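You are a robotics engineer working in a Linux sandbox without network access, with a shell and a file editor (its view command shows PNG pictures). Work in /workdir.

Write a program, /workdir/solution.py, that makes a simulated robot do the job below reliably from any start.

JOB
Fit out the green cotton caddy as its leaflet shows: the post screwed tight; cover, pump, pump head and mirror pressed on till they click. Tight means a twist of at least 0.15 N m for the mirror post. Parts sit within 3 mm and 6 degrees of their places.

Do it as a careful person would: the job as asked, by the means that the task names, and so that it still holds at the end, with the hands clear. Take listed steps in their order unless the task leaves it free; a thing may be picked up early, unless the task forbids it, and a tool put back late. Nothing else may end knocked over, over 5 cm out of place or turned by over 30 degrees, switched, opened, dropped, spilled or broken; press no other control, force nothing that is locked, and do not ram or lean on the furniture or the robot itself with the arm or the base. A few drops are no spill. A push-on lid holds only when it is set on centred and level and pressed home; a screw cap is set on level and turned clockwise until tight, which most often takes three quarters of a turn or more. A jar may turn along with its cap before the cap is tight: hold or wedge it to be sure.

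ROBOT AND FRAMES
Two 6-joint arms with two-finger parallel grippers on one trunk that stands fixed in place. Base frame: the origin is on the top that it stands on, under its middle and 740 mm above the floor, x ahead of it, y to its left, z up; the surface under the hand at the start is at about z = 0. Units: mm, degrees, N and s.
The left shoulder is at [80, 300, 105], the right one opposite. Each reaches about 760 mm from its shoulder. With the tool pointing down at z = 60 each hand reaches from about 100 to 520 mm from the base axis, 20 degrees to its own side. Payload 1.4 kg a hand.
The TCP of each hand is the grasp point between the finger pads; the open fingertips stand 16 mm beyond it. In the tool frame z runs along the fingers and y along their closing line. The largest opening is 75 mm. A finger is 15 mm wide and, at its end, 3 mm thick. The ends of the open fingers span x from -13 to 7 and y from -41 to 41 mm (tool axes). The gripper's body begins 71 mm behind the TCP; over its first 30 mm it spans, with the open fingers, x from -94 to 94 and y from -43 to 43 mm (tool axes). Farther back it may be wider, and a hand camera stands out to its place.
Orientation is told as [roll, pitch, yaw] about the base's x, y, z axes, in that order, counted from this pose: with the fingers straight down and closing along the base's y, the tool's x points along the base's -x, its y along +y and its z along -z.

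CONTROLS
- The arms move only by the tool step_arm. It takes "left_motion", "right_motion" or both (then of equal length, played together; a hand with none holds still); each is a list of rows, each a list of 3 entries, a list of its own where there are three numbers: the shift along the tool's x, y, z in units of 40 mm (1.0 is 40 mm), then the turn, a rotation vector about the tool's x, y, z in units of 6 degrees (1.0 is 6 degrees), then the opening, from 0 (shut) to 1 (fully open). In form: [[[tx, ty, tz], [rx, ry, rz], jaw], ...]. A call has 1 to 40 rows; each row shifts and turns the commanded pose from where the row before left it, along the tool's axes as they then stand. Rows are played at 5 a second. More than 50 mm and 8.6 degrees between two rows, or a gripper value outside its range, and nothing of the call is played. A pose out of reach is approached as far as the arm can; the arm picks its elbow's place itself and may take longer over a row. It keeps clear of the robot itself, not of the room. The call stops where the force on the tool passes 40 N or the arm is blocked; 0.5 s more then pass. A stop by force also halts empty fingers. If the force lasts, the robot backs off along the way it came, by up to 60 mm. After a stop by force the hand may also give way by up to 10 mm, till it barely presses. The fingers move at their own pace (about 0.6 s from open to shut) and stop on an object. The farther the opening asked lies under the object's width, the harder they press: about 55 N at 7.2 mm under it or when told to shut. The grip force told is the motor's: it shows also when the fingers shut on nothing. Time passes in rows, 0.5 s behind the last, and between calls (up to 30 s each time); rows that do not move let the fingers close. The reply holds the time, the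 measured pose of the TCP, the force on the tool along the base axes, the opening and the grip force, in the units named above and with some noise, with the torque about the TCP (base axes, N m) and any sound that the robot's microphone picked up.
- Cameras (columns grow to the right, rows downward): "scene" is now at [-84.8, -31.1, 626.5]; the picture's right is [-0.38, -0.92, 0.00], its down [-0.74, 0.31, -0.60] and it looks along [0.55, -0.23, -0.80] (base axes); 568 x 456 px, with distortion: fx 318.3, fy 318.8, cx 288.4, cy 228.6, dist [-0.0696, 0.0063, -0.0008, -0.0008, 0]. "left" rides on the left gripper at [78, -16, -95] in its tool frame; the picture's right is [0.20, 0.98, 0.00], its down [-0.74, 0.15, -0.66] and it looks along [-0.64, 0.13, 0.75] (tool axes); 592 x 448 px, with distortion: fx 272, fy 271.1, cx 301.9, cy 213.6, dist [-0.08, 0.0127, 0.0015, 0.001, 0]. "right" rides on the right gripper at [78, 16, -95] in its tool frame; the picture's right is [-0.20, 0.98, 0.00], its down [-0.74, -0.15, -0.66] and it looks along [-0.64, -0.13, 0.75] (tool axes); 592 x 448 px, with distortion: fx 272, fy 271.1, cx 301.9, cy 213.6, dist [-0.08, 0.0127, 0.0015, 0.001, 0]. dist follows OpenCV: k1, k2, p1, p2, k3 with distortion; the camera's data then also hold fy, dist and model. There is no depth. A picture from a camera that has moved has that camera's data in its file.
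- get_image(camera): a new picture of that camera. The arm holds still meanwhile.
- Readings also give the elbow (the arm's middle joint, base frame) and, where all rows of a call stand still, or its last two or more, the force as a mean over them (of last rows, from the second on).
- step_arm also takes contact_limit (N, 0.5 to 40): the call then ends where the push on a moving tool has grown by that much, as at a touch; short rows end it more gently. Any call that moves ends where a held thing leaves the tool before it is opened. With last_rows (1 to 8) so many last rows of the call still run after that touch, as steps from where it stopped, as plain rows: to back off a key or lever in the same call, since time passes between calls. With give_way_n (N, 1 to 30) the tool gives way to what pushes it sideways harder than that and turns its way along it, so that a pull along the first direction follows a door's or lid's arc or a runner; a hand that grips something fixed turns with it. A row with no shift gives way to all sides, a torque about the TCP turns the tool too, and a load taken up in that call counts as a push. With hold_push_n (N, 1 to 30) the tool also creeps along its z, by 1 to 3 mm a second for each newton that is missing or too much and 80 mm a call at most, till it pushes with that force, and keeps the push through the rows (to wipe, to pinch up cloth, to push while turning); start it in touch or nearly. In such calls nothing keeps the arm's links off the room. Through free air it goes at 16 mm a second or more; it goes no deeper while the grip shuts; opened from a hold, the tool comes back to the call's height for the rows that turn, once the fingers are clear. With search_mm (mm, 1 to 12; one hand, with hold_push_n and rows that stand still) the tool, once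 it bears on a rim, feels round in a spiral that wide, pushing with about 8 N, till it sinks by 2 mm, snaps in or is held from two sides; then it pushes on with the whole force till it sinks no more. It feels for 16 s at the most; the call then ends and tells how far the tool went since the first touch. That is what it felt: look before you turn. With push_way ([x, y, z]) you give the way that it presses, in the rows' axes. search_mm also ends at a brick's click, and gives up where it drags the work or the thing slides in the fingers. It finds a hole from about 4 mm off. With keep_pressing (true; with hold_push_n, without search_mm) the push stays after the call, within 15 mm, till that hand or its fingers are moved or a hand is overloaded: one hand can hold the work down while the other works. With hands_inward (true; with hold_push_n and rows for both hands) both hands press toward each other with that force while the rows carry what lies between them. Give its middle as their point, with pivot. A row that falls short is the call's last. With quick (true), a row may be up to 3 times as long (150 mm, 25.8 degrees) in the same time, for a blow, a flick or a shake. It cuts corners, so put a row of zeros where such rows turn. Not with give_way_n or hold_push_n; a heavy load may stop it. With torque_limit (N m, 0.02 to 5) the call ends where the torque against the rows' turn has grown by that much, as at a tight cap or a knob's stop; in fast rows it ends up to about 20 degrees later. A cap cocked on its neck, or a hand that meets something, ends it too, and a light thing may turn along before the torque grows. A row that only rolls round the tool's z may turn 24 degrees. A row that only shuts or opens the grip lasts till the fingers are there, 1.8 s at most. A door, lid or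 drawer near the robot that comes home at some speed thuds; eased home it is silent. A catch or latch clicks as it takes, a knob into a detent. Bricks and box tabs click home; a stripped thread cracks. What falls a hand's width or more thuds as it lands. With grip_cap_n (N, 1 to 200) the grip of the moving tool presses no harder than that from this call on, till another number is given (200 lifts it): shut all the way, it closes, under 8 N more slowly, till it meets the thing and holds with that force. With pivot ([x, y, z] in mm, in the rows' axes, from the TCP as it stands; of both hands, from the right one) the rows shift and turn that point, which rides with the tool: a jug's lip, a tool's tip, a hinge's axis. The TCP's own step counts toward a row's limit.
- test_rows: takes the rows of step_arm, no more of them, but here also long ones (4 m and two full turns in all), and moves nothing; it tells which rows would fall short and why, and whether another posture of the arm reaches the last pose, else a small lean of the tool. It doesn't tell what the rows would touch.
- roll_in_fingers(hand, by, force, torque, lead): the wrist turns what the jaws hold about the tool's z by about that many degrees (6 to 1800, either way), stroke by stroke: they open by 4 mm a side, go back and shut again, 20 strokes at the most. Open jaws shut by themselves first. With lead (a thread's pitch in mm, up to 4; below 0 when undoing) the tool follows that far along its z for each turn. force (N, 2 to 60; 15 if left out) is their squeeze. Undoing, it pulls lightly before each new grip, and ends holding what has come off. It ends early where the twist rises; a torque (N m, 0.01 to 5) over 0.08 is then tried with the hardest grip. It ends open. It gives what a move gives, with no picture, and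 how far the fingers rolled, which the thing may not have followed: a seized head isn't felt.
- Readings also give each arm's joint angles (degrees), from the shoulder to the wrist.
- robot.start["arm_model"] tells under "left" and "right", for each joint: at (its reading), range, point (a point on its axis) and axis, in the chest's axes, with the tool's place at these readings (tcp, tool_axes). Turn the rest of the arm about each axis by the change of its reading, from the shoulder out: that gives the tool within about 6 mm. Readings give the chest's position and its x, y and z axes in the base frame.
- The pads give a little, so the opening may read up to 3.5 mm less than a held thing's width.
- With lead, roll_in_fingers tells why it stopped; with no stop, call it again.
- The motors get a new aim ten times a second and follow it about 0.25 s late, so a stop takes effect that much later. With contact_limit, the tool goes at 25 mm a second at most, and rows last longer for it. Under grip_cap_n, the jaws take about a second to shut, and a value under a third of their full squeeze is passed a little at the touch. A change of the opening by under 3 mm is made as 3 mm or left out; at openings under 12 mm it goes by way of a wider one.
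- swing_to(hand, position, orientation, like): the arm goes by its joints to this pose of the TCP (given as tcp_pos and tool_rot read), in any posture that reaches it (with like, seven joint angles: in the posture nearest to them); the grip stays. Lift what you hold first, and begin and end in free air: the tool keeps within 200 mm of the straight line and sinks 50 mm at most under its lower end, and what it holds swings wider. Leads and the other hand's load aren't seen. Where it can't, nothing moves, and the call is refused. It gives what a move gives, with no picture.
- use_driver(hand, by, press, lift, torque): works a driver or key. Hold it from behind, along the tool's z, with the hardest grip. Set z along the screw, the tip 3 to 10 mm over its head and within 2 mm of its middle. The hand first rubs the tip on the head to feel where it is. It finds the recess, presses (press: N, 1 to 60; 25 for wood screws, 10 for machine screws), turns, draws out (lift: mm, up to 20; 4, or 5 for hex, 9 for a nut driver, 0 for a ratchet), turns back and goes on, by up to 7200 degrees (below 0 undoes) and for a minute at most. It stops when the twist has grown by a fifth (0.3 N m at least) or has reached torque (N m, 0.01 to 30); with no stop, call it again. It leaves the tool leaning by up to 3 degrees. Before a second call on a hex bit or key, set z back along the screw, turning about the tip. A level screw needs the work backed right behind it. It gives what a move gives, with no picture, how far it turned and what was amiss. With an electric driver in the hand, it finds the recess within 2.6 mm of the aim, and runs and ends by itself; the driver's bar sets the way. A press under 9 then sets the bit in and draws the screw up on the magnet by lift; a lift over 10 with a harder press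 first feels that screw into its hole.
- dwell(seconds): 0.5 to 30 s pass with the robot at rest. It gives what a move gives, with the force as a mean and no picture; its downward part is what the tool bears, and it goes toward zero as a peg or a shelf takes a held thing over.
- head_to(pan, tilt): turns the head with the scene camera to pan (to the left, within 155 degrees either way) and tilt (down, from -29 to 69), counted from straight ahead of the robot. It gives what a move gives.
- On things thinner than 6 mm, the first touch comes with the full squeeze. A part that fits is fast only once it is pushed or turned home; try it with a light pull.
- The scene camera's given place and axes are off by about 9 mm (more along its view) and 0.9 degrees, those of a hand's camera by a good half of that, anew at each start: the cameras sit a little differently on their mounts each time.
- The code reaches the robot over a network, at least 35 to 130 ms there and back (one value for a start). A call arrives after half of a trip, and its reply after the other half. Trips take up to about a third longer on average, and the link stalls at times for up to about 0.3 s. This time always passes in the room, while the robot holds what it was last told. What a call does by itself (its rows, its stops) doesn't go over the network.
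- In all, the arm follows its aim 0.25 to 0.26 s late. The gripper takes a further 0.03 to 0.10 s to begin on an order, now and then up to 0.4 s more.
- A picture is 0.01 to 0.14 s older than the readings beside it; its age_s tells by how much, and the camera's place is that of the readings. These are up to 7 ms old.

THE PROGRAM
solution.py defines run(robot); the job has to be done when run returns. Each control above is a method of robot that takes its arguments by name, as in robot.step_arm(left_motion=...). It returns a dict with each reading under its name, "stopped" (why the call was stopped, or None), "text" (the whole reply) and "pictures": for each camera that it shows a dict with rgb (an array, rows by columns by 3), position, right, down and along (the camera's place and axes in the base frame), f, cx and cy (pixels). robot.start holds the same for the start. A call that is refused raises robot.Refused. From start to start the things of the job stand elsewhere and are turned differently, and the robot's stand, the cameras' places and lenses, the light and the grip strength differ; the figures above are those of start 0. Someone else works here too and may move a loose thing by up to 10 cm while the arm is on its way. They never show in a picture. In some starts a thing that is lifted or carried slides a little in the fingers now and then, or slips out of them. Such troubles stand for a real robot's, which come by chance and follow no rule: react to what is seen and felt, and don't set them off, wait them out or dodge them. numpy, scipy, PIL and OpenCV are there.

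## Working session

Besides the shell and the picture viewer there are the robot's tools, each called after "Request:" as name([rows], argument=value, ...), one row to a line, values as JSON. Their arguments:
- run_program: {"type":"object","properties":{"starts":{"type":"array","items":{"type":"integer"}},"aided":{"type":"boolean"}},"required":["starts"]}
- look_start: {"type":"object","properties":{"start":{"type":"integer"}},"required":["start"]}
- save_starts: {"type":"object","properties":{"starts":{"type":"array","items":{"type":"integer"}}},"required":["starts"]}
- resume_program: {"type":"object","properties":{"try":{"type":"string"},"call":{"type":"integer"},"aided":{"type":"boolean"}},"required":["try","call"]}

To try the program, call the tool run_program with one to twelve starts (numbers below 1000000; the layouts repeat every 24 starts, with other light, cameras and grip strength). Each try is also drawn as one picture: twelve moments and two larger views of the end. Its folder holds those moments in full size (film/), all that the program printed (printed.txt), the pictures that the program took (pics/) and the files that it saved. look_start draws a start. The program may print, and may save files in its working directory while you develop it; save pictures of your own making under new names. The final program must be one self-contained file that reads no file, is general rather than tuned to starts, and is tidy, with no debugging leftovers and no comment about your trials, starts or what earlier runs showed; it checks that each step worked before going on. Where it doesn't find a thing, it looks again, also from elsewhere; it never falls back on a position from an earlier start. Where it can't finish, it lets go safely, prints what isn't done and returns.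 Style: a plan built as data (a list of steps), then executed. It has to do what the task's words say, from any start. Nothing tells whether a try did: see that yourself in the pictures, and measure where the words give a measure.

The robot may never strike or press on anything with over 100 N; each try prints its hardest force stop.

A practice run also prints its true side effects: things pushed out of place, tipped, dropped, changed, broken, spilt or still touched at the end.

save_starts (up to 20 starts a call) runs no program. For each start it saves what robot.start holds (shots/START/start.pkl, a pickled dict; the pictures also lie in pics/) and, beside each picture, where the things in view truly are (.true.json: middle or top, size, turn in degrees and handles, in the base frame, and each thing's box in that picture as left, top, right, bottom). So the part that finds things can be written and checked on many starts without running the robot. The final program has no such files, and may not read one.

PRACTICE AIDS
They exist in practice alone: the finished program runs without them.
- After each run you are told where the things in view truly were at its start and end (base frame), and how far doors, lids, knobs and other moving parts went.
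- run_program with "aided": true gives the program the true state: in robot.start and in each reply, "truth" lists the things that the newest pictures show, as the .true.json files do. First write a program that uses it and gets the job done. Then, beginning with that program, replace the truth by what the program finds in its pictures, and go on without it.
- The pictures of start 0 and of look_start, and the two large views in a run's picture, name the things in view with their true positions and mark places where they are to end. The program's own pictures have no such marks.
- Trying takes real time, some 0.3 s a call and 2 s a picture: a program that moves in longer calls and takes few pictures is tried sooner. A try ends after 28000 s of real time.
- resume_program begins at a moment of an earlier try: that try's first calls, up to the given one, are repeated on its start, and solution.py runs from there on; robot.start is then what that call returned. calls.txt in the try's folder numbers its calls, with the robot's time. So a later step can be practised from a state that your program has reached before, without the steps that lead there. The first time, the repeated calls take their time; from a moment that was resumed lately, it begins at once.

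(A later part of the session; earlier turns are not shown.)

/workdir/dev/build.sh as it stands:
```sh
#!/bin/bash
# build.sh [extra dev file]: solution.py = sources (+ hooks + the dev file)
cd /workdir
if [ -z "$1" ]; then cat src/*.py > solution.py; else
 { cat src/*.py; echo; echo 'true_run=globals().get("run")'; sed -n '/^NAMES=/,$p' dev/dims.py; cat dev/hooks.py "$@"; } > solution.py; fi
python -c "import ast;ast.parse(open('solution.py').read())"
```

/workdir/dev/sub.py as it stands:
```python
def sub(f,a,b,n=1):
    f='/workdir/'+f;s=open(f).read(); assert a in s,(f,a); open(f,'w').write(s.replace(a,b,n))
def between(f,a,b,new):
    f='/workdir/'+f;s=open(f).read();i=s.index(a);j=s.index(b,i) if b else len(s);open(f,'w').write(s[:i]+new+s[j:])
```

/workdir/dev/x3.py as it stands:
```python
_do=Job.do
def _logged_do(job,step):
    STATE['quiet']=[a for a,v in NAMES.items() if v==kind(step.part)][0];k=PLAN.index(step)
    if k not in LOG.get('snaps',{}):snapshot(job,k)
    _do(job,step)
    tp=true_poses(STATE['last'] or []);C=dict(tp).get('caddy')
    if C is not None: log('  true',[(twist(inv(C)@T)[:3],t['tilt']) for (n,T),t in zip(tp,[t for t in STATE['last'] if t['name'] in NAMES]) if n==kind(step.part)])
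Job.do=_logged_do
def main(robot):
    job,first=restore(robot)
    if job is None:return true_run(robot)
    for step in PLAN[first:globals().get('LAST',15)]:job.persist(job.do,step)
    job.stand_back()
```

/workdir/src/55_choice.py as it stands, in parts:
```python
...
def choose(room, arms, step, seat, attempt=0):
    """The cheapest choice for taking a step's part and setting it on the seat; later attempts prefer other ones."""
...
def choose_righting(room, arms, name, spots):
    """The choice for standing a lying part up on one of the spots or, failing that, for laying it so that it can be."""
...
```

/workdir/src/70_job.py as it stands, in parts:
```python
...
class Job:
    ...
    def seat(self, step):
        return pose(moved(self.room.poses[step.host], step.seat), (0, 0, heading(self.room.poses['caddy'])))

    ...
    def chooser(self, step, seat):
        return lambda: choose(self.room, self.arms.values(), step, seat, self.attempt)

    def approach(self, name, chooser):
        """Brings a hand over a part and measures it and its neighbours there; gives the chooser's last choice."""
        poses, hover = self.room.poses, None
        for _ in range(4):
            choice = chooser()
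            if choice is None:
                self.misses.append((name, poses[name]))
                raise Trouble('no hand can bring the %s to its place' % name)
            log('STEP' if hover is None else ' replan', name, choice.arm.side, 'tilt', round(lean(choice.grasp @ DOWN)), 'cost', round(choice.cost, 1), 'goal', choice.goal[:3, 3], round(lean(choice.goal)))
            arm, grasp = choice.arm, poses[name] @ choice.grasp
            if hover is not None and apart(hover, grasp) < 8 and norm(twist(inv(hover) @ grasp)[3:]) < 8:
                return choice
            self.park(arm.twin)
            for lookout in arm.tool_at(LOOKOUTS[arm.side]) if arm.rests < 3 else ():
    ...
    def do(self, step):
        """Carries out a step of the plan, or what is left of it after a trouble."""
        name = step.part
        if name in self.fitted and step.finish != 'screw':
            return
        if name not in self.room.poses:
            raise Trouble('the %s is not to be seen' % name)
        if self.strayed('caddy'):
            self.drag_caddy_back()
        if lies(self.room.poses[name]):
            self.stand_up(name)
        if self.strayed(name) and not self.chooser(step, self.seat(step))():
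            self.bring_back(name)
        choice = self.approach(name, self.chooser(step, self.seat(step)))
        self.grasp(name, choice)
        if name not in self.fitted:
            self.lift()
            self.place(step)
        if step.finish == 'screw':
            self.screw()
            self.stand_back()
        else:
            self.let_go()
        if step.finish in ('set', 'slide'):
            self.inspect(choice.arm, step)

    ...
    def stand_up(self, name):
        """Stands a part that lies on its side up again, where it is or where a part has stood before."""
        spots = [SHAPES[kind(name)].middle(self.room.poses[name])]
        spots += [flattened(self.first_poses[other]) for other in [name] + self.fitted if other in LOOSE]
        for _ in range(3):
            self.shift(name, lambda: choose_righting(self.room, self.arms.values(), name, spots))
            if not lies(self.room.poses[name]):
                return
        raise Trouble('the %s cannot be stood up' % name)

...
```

```bash
cd /workdir; grep -n "STEP pot" -A32 runs/031_start51/out.txt | cut -c1-190 | head -64; grep -n "TRUTH\|WATCH" runs/031_start51/out.txt | head -12 | cut -c1-200
```

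```text
83:[226 468] STEP pot left tilt 10 cost 3.8 goal [242.  -27.8   5. ] 0
84-[230 484]    TRUTH mirror post [262.0, -146.0, 75.0] -> [262.0, -146.0, 71.0] yaw 14.0 tilt 0
85-[231 484]   part bundle [ 2.5 -0.9  0.2  0.   0.   0. ] [0.52, 0.7, 0.0, 242.0, 1.0]
86-[231 484]   part lid [0. 0. 0. 0. 0. 0.] [0.0, 0.0, 0.0, 0.0, 0.0]
87-[231 484]   part pot [ 3.4 -0.2 -0.1  0.   0.   0. ] [0.63, 0.86, 0.49, 326.0, 1.0]
88-[231 484]  replan pot right tilt 15 cost 4.3 goal [242.  -27.8   5. ] 0
89-[238 510]   part bundle [-1.6  2.  -0.1  0.   0.   0. ] [0.53, 0.56, 0.0, 84.0, 0.42]
90-[238 510]   part lid [ 0.   0.9 -0.5  0.   0.   0. ] [0.73, 0.93, 0.8, 203.0, 1.0]
91-[238 510]   part pot [-1.5  1.8 -0.3  0.   0.   0. ] [0.63, 0.93, 0.38, 350.0, 1.0]
92-[238 510]  replan pot left tilt 10 cost 3.8 goal [242.  -27.8   5. ] 0
93-[246 536]   part bundle [ 1.7 -1.9 -0.   0.   0.   0. ] [0.52, 0.69, 0.0, 248.0, 1.0]
94-[246 536]   part lid [0. 0. 0. 0. 0. 0.] [0.0, 0.0, 0.0, 0.0, 0.0]
95-[246 536]   part pot [ 1.4 -1.7 -0.1  0.   0.   0. ] [0.63, 0.84, 0.51, 332.0, 1.0]
96-[246 536]  replan pot right tilt 15 cost 4.3 goal [242.  -27.8   5. ] 0
97-[254 564]   part bundle [-1.6  1.6 -0.1  0.   0.   0. ] [0.48, 0.54, 0.0, 88.0, 0.44]
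98-[254 564]   part lid [ 0.3  0.1 -0.5  0.   0.   0. ] [0.73, 0.93, 0.8, 202.0, 1.0]
99-[254 564]   part pot [-1.1  1.8 -0.4  0.   0.   0. ] [0.63, 0.93, 0.36, 350.0, 1.0]
100-[254 564] TROUBLE the pot is seen differently from each side
101-[258 574] SURVEY missing [] cadd 0 leaf -1 rack -1 pump 2 brus 2 spat 3 mirr 3 dish 1 post 1 pot 4 bott 6 tube 5 pads 5 pads 4 bund 7 cove 4 head 5 lid 4 cup -1
102:[258 574] STEP pot left tilt 10 cost 4.4 goal [242.  -27.8   5. ] 0
103-[262 597]   part bundle [-0.1 -0.4  0.3  0.   0.   0. ] [0.53, 0.7, 0.0, 250.0, 1.0]
104-[262 597]   part lid [0. 0. 0. 0. 0. 0.] [0.0, 0.0, 0.0, 0.0, 0.0]
105-[262 597]   part pot [ 1.1 -2.4  0.2  0.   0.   0. ] [0.61, 0.7, 0.43, 334.0, 1.0]
106-[262 597]  replan pot right tilt 15 cost 4.5 goal [242.  -27.8   5. ] 0
107-[269 621]   part bundle [-2.   2.4  0.1  0.   0.   0. ] [0.53, 0.54, 0.0, 84.0, 0.42]
108-[269 621]   part lid [-0.6  0.4 -0.4  0.   0.   0. ] [0.73, 0.92, 0.8, 203.0, 1.0]
109-[269 621]   part pot [-1.5  2.8 -0.2  0.   0.   0. ] [0.62, 0.93, 0.39, 352.0, 1.0]
110-[269 621]  replan pot left tilt 10 cost 4.4 goal [242.  -27.8   5. ] 0
111-[276 644]   part bundle [ 1.5 -1.9 -0.   0.   0.   0. ] [0.52, 0.7, 0.0, 237.0, 1.0]
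112-[276 644]   part lid [0. 0. 0. 0. 0. 0.] [0.0, 0.0, 0.0, 0.0, 0.0]
113-[276 644]   part pot [ 1.  -2.1 -0.1  0.   0.   0. ] [0.66, 0.82, 0.46, 325.0, 1.0]
114-[276 644]  replan pot right tilt 15 cost 4.5 goal [242.  -27.8   5. ] 0
115-[282 667]   part bundle [-1.   2.  -0.1  0.   0.   0. ] [0.52, 0.56, 0.0, 83.0, 0.42]
116-[282 667]   part lid [ 0.2 -0.3 -0.3  0.   0.   0. ] [0.73, 0.91, 0.8, 203.0, 1.0]
117-[282 667]   part pot [-0.8  1.8 -0.2  0.   0.   0. ] [0.62, 0.93, 0.36, 353.0, 1.0]
118-[282 667] TROUBLE the pot is seen differently from each side
119-[289 684] SURVEY missing [] cadd 0 leaf -1 rack -1 pump 2 brus 2 spat 3 mirr 3 dish 1 post 1 pot 4 bott 6 tube 5 pads 5 pads 4 bund 5 cove 4 head 5 lid 4 cup -1
120:[289 684] STEP pot left tilt 10 cost 4.4 goal [242.  -27.8   5. ] 0
121-[297 719]   part bundle [ 1.2 -2.4  0.   0.   0.   0. ] [0.52, 0.7, 0.0, 246.0, 1.0]
122-[297 719]   part lid [0. 0. 0. 0. 0. 0.] [0.0, 0.0, 0.0, 0.0, 0.0]
123-[297 719]   part pot [ 1.  -2.2 -0.1  0.   0.   0. ] [0.61, 0.75, 0.43, 328.0, 1.0]
124-[297 719]  replan pot left tilt 10 cost 4.9 goal [242.  -27.8   5. ] 0
125-[299 729]   part pot [-0.4  0.  -0.2  0.   0.   0. ] [0.64, 0.68, 0.37, 359.0, 1.0]
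126-[301 731]   part pot [ 0.   0.6 -0.2  0.   0.   0. ] [0.6, 0.73, 0.37, 392.0, 1.0]
127-[301 731]   grasp off [ 1.7 -0.5  3.4  0.2  0.9 -0. ]
128-[303 732]   part pot [-0.2  0.4 -0.3  0.   0.   0. ] [0.61, 0.74, 0.35, 390.0, 1.0]
129-[303 732]   grasp off [-0.2 -0.2 -0.3  0.1  0.2 -0. ]
130-[305 736]   width 52.4 22.1
131-[307 737]   held [ 1.7 -0.2 -1.6 -0.1 -0.2  0. ] [0.6, 0.54] wide [ 1.3 -0.3 -2.2 -0.1 -0.3 -0. ] 0.62 52.4
132-[309 742]   held [ 1.8 -0.2 -1.6 -0.  -0.2  0. ] [0.56, 0.44] wide [ 1.3 -0.3 -2.2  0.  -0.3 -0. ] 0.58 52.4
133-[309 742]   caddy [ 2.   1.4 -0.1  0.1 -0.  -0.3] [0.73, 0.9, 0.0, 350.0, 0.45]
134-[311 744]   held [ 1.8 -0.2 -1.6 -0.1 -0.3  0. ] [0.56, 0.4] wide [ 1.3 -0.3 -2.3 -0.  -0.3 -0. ] 0.58 52.4
135-[311 744]   caddy [-0.4 -0.  -0.7  0.   0.   0. ] [0.69, 0.93, 0.0, 369.0, 0.46]
136-[311 744]   at 13 0 [-0.8  0.3 17.4]
137-[314 748]   held [ 2.  -0.2 -1.6 -0.  -0.8  0. ] [0.61, 0.35] wide [ 1.6 -0.3 -2.1 -0.  -0.7 -0. ] 0.62 52.4
138-[314 748]   caddy [-0.4  0.4 -0.8  0.   0.   0.2] [0.66, 0.98, 0.0, 351.0, 0.41]
139-[314 748]   at 13 1 [-1.5  1.   5.9] free [-0.4  0.7 16.5] bias [ 0.3 -0.5  0. ] [ 1.5 -0.7  3.2]
140-[316 750]   push 3 [-0.8  0.3  0.8] [ 1.  -1.3  4.3]
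141-[317 751]   low [-0.7  0.2  1.2]
142-[321 755]   caddy [-0.3  0.6 -0.2  0.  -0.   0.1] [0.72, 0.96, 0.0, 416.0, 0.56]
143-[321 755]   seated [-0.8 -0.3  0.3  0.2  0.  -0. ] [0.68, 0.44, 0.31, 255.0, 0.77]
144-[321 755]   true [(array([-28.3,  -0.6,   5. ]), 0)]
145-[321 755] SNAP 3
146-[321 755] STEP bottle left tilt 15 cost 3.8 goal [252.1 -90.7   5. ] 0
84:[230 484]    TRUTH mirror post [262.0, -146.0, 75.0] -> [262.0, -146.0, 71.0] yaw 14.0 tilt 0
147:[326 763]   WATCH bottle [0.17, 0.0, 0.98, 71.0, 1.0]
290:[496 1068]    TRUTH face brush [291.0, -337.0, 78.0] -> [290.0, -332.0, 78.0] yaw -82.0 tilt 6
336:[534 1123]    TRUTH toner pump [240.0, -83.0, 64.0] -> [240.0, -83.0, 58.0] yaw -51.0 tilt 0
375:[572 1174]    TRUTH bud cover [233.0, -22.0, 65.0] -> [233.0, -22.0, 62.0] yaw -43.0 tilt 0
402:[603 1222]    TRUTH pump head [240.0, -83.0, 100.0] -> [240.0, -83.0, 94.0] yaw -33.0 tilt 0
```

```bash
cd /workdir; cat > /tmp/e.py <<'E'
exec(open('/workdir/dev/sub.py').read())
J='src/70_job.py'
sub(J,"        return lambda: choose(self.room, self.arms.values(), step, seat, self.attempt)","        return lambda arms: choose(self.room, arms, step, seat, self.attempt)")
sub(J,"""        poses, hover = self.room.poses, None
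        for _ in range(4):
            choice = chooser()
""","""        poses, arm, hover = self.room.poses, None, None
        for _ in range(4):
            choice = chooser([arm]) or chooser([arm.twin]) if arm else chooser(self.arms.values())
""")
sub(J,"not self.chooser(step, self.seat(step))():","not self.chooser(step, self.seat(step))(self.arms.values()):")
sub(J,"lambda: choose_righting(self.room, self.arms.values(), name, spots)","lambda arms: choose_righting(self.room, arms, name, spots)")
E
python /tmp/e.py; cat dev/x7.py dev/resume.py; grep -n "left the tool" -B3 -A6 runs/025_start34/out.txt | cut -c1-200
```

```text
# lays the step's part on its side, then lets the job recover
def truth_of(job,name):
    job.overview();return [(t['centre'],t['tilt'],t['yaw']) for t in STATE['last'] if NAMES.get(t['name'])==kind(name)]
def topple(job,step,rng):
    name=step.part;shape=SHAPES[kind(name)];home=job.room.poses[name];seat=job.seat(step)
    c=job.approach(name,job.chooser(step,seat));job.grasp(name,c);job.lift();h=job.hold;arm=h.arm
    for _ in range(3000):
        xy=home[:2,3]+rng.random()*(seat-home)[:2,3]+rng.normal(0,35,2);a=rng.uniform(0,2*np.pi)
        F=pose((*xy,shape.radius*.8+8),np.r_[compass(a),0]*rng.uniform(50,65))@pose(turn=(0,0,rng.uniform(0,360)))
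        if abs((F@h.choice.grasp)[2,1])>.25:continue
        if job.room.distances(moved(F,shape.hull)*[1,1,.3]).min()<22-_/200 or not 150<xy[0]<470 or xy[1]>190:continue
        if tightness(job.room,arm,F@inv(h.pose),h.grip.width+20,50,[])<4:break
    else:raise Trouble('no place to topple')
    job.travel(arm,F@inv(h.pose),h.load(),wanted=10);arm.grip(h.grip.width+20);arm.slide(raised(arm.tool(),50),10);arm.shut(20)
    job.stand_back();job.survey();log('TOPPLED',name,truth_of(job,name),name in job.room.poses and (job.room.poses[name][:3,3],job.room.poses[name][:3,2]*10),'meant',F[:3,2]*10)
def turn_round(job,name,rng):
    shape=SHAPES[kind(name)];m=shape.middle(job.room.poses[name]);goals=[m@spin(2,t)@shape.lying() for t in rng.uniform(0,360,12)]
    goals=[g for g in goals if job.room.distances(moved(g,shape.hull),[name]).min()>8]
    def pick():
        for g in goals:
            c=cheapest(side_choices(job.room,job.arms.values(),name,job.room.poses[name],(90,),[g],30))
            if c:return c
    job.shift(name,pick);job.stand_back();job.room.poses.pop(name);job.survey();log('TURNED',name,truth_of(job,name))
def main(robot):
    job,first=restore(robot);rng=np.random.default_rng(int(robot.start['t']*10)+SEED)
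    job.traces.pop('cover');job.first_poses.pop('cover');job.stand_back();job.survey()
    for k in range(first,LAST):
        step=PLAN[k];STATE['quiet']=[a for a,v in NAMES.items() if v==kind(step.part)][0]
        if k in TOPPLE:
            try:
                job.attempt=0;topple(job,step,rng)
                if rng.random()<.5 and step.part in job.room.poses and lies(job.room.poses[step.part]):turn_round(job,step.part,rng)
            except Trouble as e:log('DEV trouble',e);job.stand_back();job.survey()
        job.persist(job.do,step)
    job.stand_back()
# resume.py run:k[@time] ...: appends the snapshots to solution.py and prints the calls to resume from
import sys,pickle,zlib,base64
S=[]
for a in sys.argv[1:]:
    r,k=a.split(':');k,*t=k.split('@');s=pickle.load(open(f'/workdir/runs/{r}/log.pkl','rb'))['snaps'][int(k)];S.append(s)
    import re;t=float(t[0]) if t else float(re.search(r'\[\d+ (\d+)\] SNAP %s\n'%k,open(f'/workdir/runs/{r}/out.txt').read())[1])
    rows=[l.split() for l in open(f'/workdir/runs/{r}/calls.txt') if l[0].isdigit()];print(r,[' '.join(x) for x in rows if abs(float(x[1])-t)<1.1])
open('/workdir/solution.py','a').write('\nRESUME=%r\n'%base64.b64encode(zlib.compress(pickle.dumps(S))))
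138-[300 585]   grasp off [ 0.1  0.5 -0.6 -0.  -0.1  0.1]
139-[303 590]   width 57.4 13.5
140-[305 591]   held [ 0.6 -0.1  0.7 -0.  -0.2 -0. ] [0.8, 0.93] wide [ 0.5 -0.1  0.8 -0.  -0.2 -0. ] 0.8 57.4
141:[306 593]    SAYS step_arm stopped in row 5 (left hand): the held thing left the tool; the commanded pose is now the measured one stopped in row 5 (left hand): the held thing left the tool; the co
142-[306 593] TROUBLE the left arm was stopped on its way
143-[317 610] SURVEY missing [] cadd 0 leaf -1 rack -1 pump 1 brus 2 spat 2 mirr 3 dish 2 post 1 pot 1 bott 1 tube 657 pads 1 pads 1 bund 1 cove 2 head 4 lid 2 cup -1
144-[317 610] STEP tube right tilt 10 cost 2.7
145-[321 621]   part tube [-12.4   4.5   0.1   0.    0.    0. ] [0.37, 1.0, 0.0, 202.0, 1.0]
146-[321 621]  replan tube right tilt 10 cost 2.7
147-[326 625]   part tube [-11.7  -3.   -0.1   0.    0.    0. ] [0.36, 1.0, 0.0, 204.0, 1.0]
```

```bash
cd /workdir; dev/build.sh dev/x3.py; python dev/resume.py 025_start34:4@593.3; cat dev/tab.py dev/slips.py
```

```text
025_start34 ['317 593.3 s step_arm']
# tab.py RUN : per step, attempts at each rim, end heights and troubles
import sys,glob,re,collections
T=collections.OrderedDict();runs=sorted(glob.glob(f'/workdir/runs/{sys.argv[1]}_*'),key=lambda s:int(s.split('start')[1]))
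for r in runs:
    cur=None;last={}
    for l in open(r+'/out.txt'):
        m=re.search(r'STEP (.*) (left|right) tilt (\d+)',l)
        if m:
            cur=T.setdefault(m[1],{});again=r in cur;cur[r]=cur.get(r,'')+('|' if again else '')+m[2][0]+m[3];last={}
        elif cur is not None:
            m=re.search(r'  at (\d+) (\d+) \[(.*?)\]',l)
            if m:
                if m[1] in last:cur[r]=cur[r][:cur[r].rindex(' ')]
                last[m[1]]=1;cur[r]+=' %s@%.0f'%(m[2],float(m[3].split()[2]))
            m=re.search(r'  low \[(.*?)\]',l)
            if m:cur[r]+=' z%.0f'%float(m[1].split()[2])
            if 'TROUBLE' in l:cur[r]+='!'
print(' '*8+''.join('%-18s'%r.split('_')[1] for r in runs))
for n,d in T.items():print('%-8s'%n+''.join('%-17s '%d.get(r,'') for r in runs))
import sys,pickle,glob,numpy as np
np.set_printoptions(precision=1,suppress=True,linewidth=200)
for r in sorted(glob.glob('/workdir/runs/'+sys.argv[1]+'*')):
    t=open(r+'/out.txt').read()
    if 'left the tool' not in t:continue
    L=pickle.load(open(r+'/log.pkl','rb'));C=[c for c in L['calls'] if c['name']=='step_arm']
    for i,c in enumerate(C):
        if 'left the tool' in c['rd']['text']:
            print(r.split('/')[-1]);s='left' if 'left_motion' in c['k'] else 'right'
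            for d in C[i-3:i+1]:
                q=d['rd'];rows=d['k'].get(s+'_motion',[]);print('  ',d['n'],q['t'],len(rows),q[s+'_tcp_pos'],q[s+'_tool_rot'],q[s+'_width'],q[s+'_grip_force'],[round(40*np.linalg.norm(x[0])) for x in rows][:8],[round(6*np.linalg.norm(x[1])) for x in rows][:8])
            print('  ',[l for l in c['rd']['text'].split('\n') if 'heard' in l or 'sound' in l])
```

Request:
resume_program(try="025_start34", call=317, aided=true)

```text
start 34: the program ran to its end; ended at 1159 s after 494 calls; force stops 0; side effects: none; picture: runs/032_start34/film.png
truly, at the start (base frame, mm): caddy base middle [265.0, -53.0, 16.0], turned -85.0 degrees; ring dish middle [378.0, -96.0, 7.0], turned -89.0 degrees; pad tube middle [226.0, 140.0, 39.0], turned -70.0 degrees; bud pot middle [458.0, -42.0, 20.0], turned -80.0 degrees; toner bottle middle [485.0, 185.0, 35.0], turned -89.0 degrees; cotton pad stack middle [230.0, 244.0, 15.0], turned -82.0 degrees; cotton pad stack middle [318.0, 150.0, 15.0], turned -64.0 degrees; cotton bud bundle middle [413.0, 117.0, 36.0], turned -109.0 degrees; tube lid middle [373.0, 5.0, 14.0], turned -81.0 degrees; face brush middle [364.0, -311.0, 78.0], turned -104.0 degrees; cream spatula middle [412.0, -323.0, 68.0], turned -14.0 degrees; mirror post middle [198.0, -241.0, 49.0], turned -84.0 degrees; toner pump middle [315.0, -300.0, 39.0], turned -104.0 degrees; bud cover middle [468.0, -140.0, 27.0], turned -83.0 degrees; pump head middle [417.0, -220.0, 11.0], turned -79.0 degrees; swivel mirror middle [468.0, -336.0, 84.0], turned -104.0 degrees
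truly, at the end (base frame, mm): caddy base middle [266.0, -53.0, 16.0], turned -85.0 degrees; ring dish middle [286.0, -150.0, 26.0], turned -90.0 degrees; pad tube middle [257.0, 44.0, 44.0], turned 120.0 degrees; bud pot middle [263.0, -25.0, 25.0], turned -60.0 degrees; toner bottle middle [268.0, -87.0, 40.0], turned -175.0 degrees; cotton pad stack middle [257.0, 44.0, 24.0], turned -85.0 degrees; cotton pad stack middle [256.0, 43.0, 54.0], turned -86.0 degrees; cotton bud bundle middle [262.0, -25.0, 45.0], turned -138.0 degrees; tube lid middle [256.0, 44.0, 90.0], turned -95.0 degrees; face brush middle [244.0, -135.0, 57.0], turned -45.0 degrees; cream spatula middle [247.0, -170.0, 47.0], turned 94.0 degrees; mirror post middle [287.0, -151.0, 71.0], turned 34.0 degrees; toner pump middle [268.0, -87.0, 58.0], turned -44.0 degrees; bud cover middle [263.0, -25.0, 62.0], turned -36.0 degrees; pump head middle [268.0, -87.0, 94.0], turned -47.0 degrees; swivel mirror middle [287.0, -151.0, 151.0], turned -86.0 degrees
Trying again: the tube has been moved.
```

```bash
cd /workdir; head -40 runs/032_start34/out.txt | cut -c1-220; dev/build.sh dev/x3.py
```

```text
[290 574] SNAP 4
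[290 574] STEP tube left tilt 10 cost 1.8 goal [266.7  38.4   5. ] 0
[302 617]   WATCH tube [0.23, 0.14, 0.73, 46.0, 0.9]
[302 617] TROUBLE the tube has been moved
[306 624]   on seat tube [-1.  -0.3 -1.6  0.   0.  -0. ] [0.27, 0.01, 0.15, 37.0, 0.73]
[306 624] SURVEY missing ['tube'] cadd 0 leaf -1 rack -1 pump 1 brus 2 spat 2 mirr 3 dish 2 post 1 pot 1 bott 1 pads 2 pads 1 bund 1 cove 2 head 4 lid 2 cup -1
[308 634] SURVEY missing [] cadd 0 leaf -1 rack -1 pump 1 brus 2 spat 2 mirr 3 dish 2 post 1 pot 1 bott 1 pads 2 pads 1 bund 1 cove 2 head 4 lid 2 cup -1 tube 41
[308 634] STEP tube left tilt 62 cost 5.0 goal [236.4 136.5   0. ] 0
[316 663]   part tube [-0.2 -0.5  1.  -0.6  0.   0. ] [0.62, 0.98, 0.02, 164.0, 1.0]
[316 663]   ends 13 9 [np.float64(1.0), np.float64(1.0)]
[316 663]  replan tube left tilt 55 cost 4.1 goal [236.4 136.5   0. ] 0
[321 671]   part tube [-0.5  0.8  0.4 -0.1 -0.  -0. ] [0.73, 1.0, 0.01, 211.0, 1.0]
[321 671]   ends 2 6 [np.float64(1.0), np.float64(1.0)]
[321 671]  replan tube left tilt 55 cost 4.2 goal [236.4 136.5   0. ] 0
[323 675]   part tube [-0.6 -0.   0.9  0.2 -0.   0. ] [0.75, 1.0, 0.01, 219.0, 1.0]
[325 677]   part tube [-1.   0.1  0.6 -0.3  0.  -0. ] [0.69, 0.94, 0.05, 208.0, 1.0]
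[325 677]   grasp off [ 1.5  1.5  0.4 -0.2  0.2  0.3]
[327 680]   width 57.0 12.0
[329 681]   held [-1.4  0.1  0.   1.4 -0.7  0. ] [0.78, 0.93] wide [-1.5  0.1  0.1  1.4 -0.8  0. ] 0.78 57.0
[333 693]   held [-0.9 -0.2 -0.7  0.  -0.5 -0. ] [0.71, 0.93] wide [-0.9 -0.2 -0.8  0.1 -0.6  0. ] 0.72 57.0
[335 697]   down [ 0.   1.7 -0.4  0.2  0.2  0.1]
[338 701] STEP tube left tilt 5 cost 1.9 goal [266.7  38.4   5. ] 0
[343 709]   part pads 1 [ 0.5  0.7 -0.2  0.   0.   0. ] [0.87, 1.0, 0.0, 69.0, 0.57]
[343 709]   part pads 2 [ 1.3  0.1 -0.3  0.   0.   0. ] [0.83, 0.94, 0.0, 93.0, 0.9]
[343 709]   part tube [ 1.4  2.   0.1  0.   0.  -0. ] [0.74, 0.96, 0.03, 205.0, 1.0]
[343 709]  replan tube left tilt 10 cost 2.3 goal [266.7  38.4   5. ] 0
[345 710]   part tube [-0.3 -0.1  0.4 -0.  -0.  -0. ] [0.73, 0.93, 0.04, 220.0, 1.0]
[347 712]   part tube [-0.5  0.1  0.6  0.   0.  -0. ] [0.76, 0.9, 0.04, 258.0, 1.0]
[347 712]   grasp off [ 0.9  0.2  0.4 -0.   0.1  0.2]
[349 716]   width 57.0 10.1
[351 716]   held [-0.1  0.1  0.4 -0.   0.  -0. ] [0.79, 0.94] wide [-0.1  0.1  0.4 -0.   0.1 -0. ] 0.8 57.0
[353 720]   held [-0.1  0.1  0.3  0.1 -0.  -0. ] [0.83, 0.79] wide [-0.1  0.1  0.4  0.1 -0.  -0. ] 0.84 57.0
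[353 720]   caddy [ 1.2 -0.1 -0.   0.  -0.   0.1] [0.49, 0.68, 0.0, 435.0, 0.68]
[355 722]   held [-0.1  0.1  0.4  0.1 -0.  -0. ] [0.84, 0.73] wide [-0.1  0.1  0.4  0.1 -0.  -0. ] 0.84 57.0
[355 722]   caddy [ 0.1  0.1  0.1  0.   0.  -0.1] [0.48, 0.71, 0.0, 463.0, 0.69]
[355 722]   at 13 0 [-0.1  1.1 15.5]
[358 726]   held [-0.   0.1  0.4  0.1 -0.1 -0. ] [0.83, 0.73] wide [ 0.   0.1  0.4  0.1 -0.1  0. ] 0.83 57.0
[358 726]   caddy [ 0.   0.3  0.1  0.   0.  -0.1] [0.49, 0.68, 0.0, 479.0, 0.68]
[358 726]   at 13 1 [-0.5  1.1  5.4] free [-0.3 -0.8 15.5] bias [0.2 0.5 0. ] [-1.7  1.4 -0.8]
[360 728]   push 3 [-1.4  0.6  0.2] [-0.8 -0.3  2.6]
```

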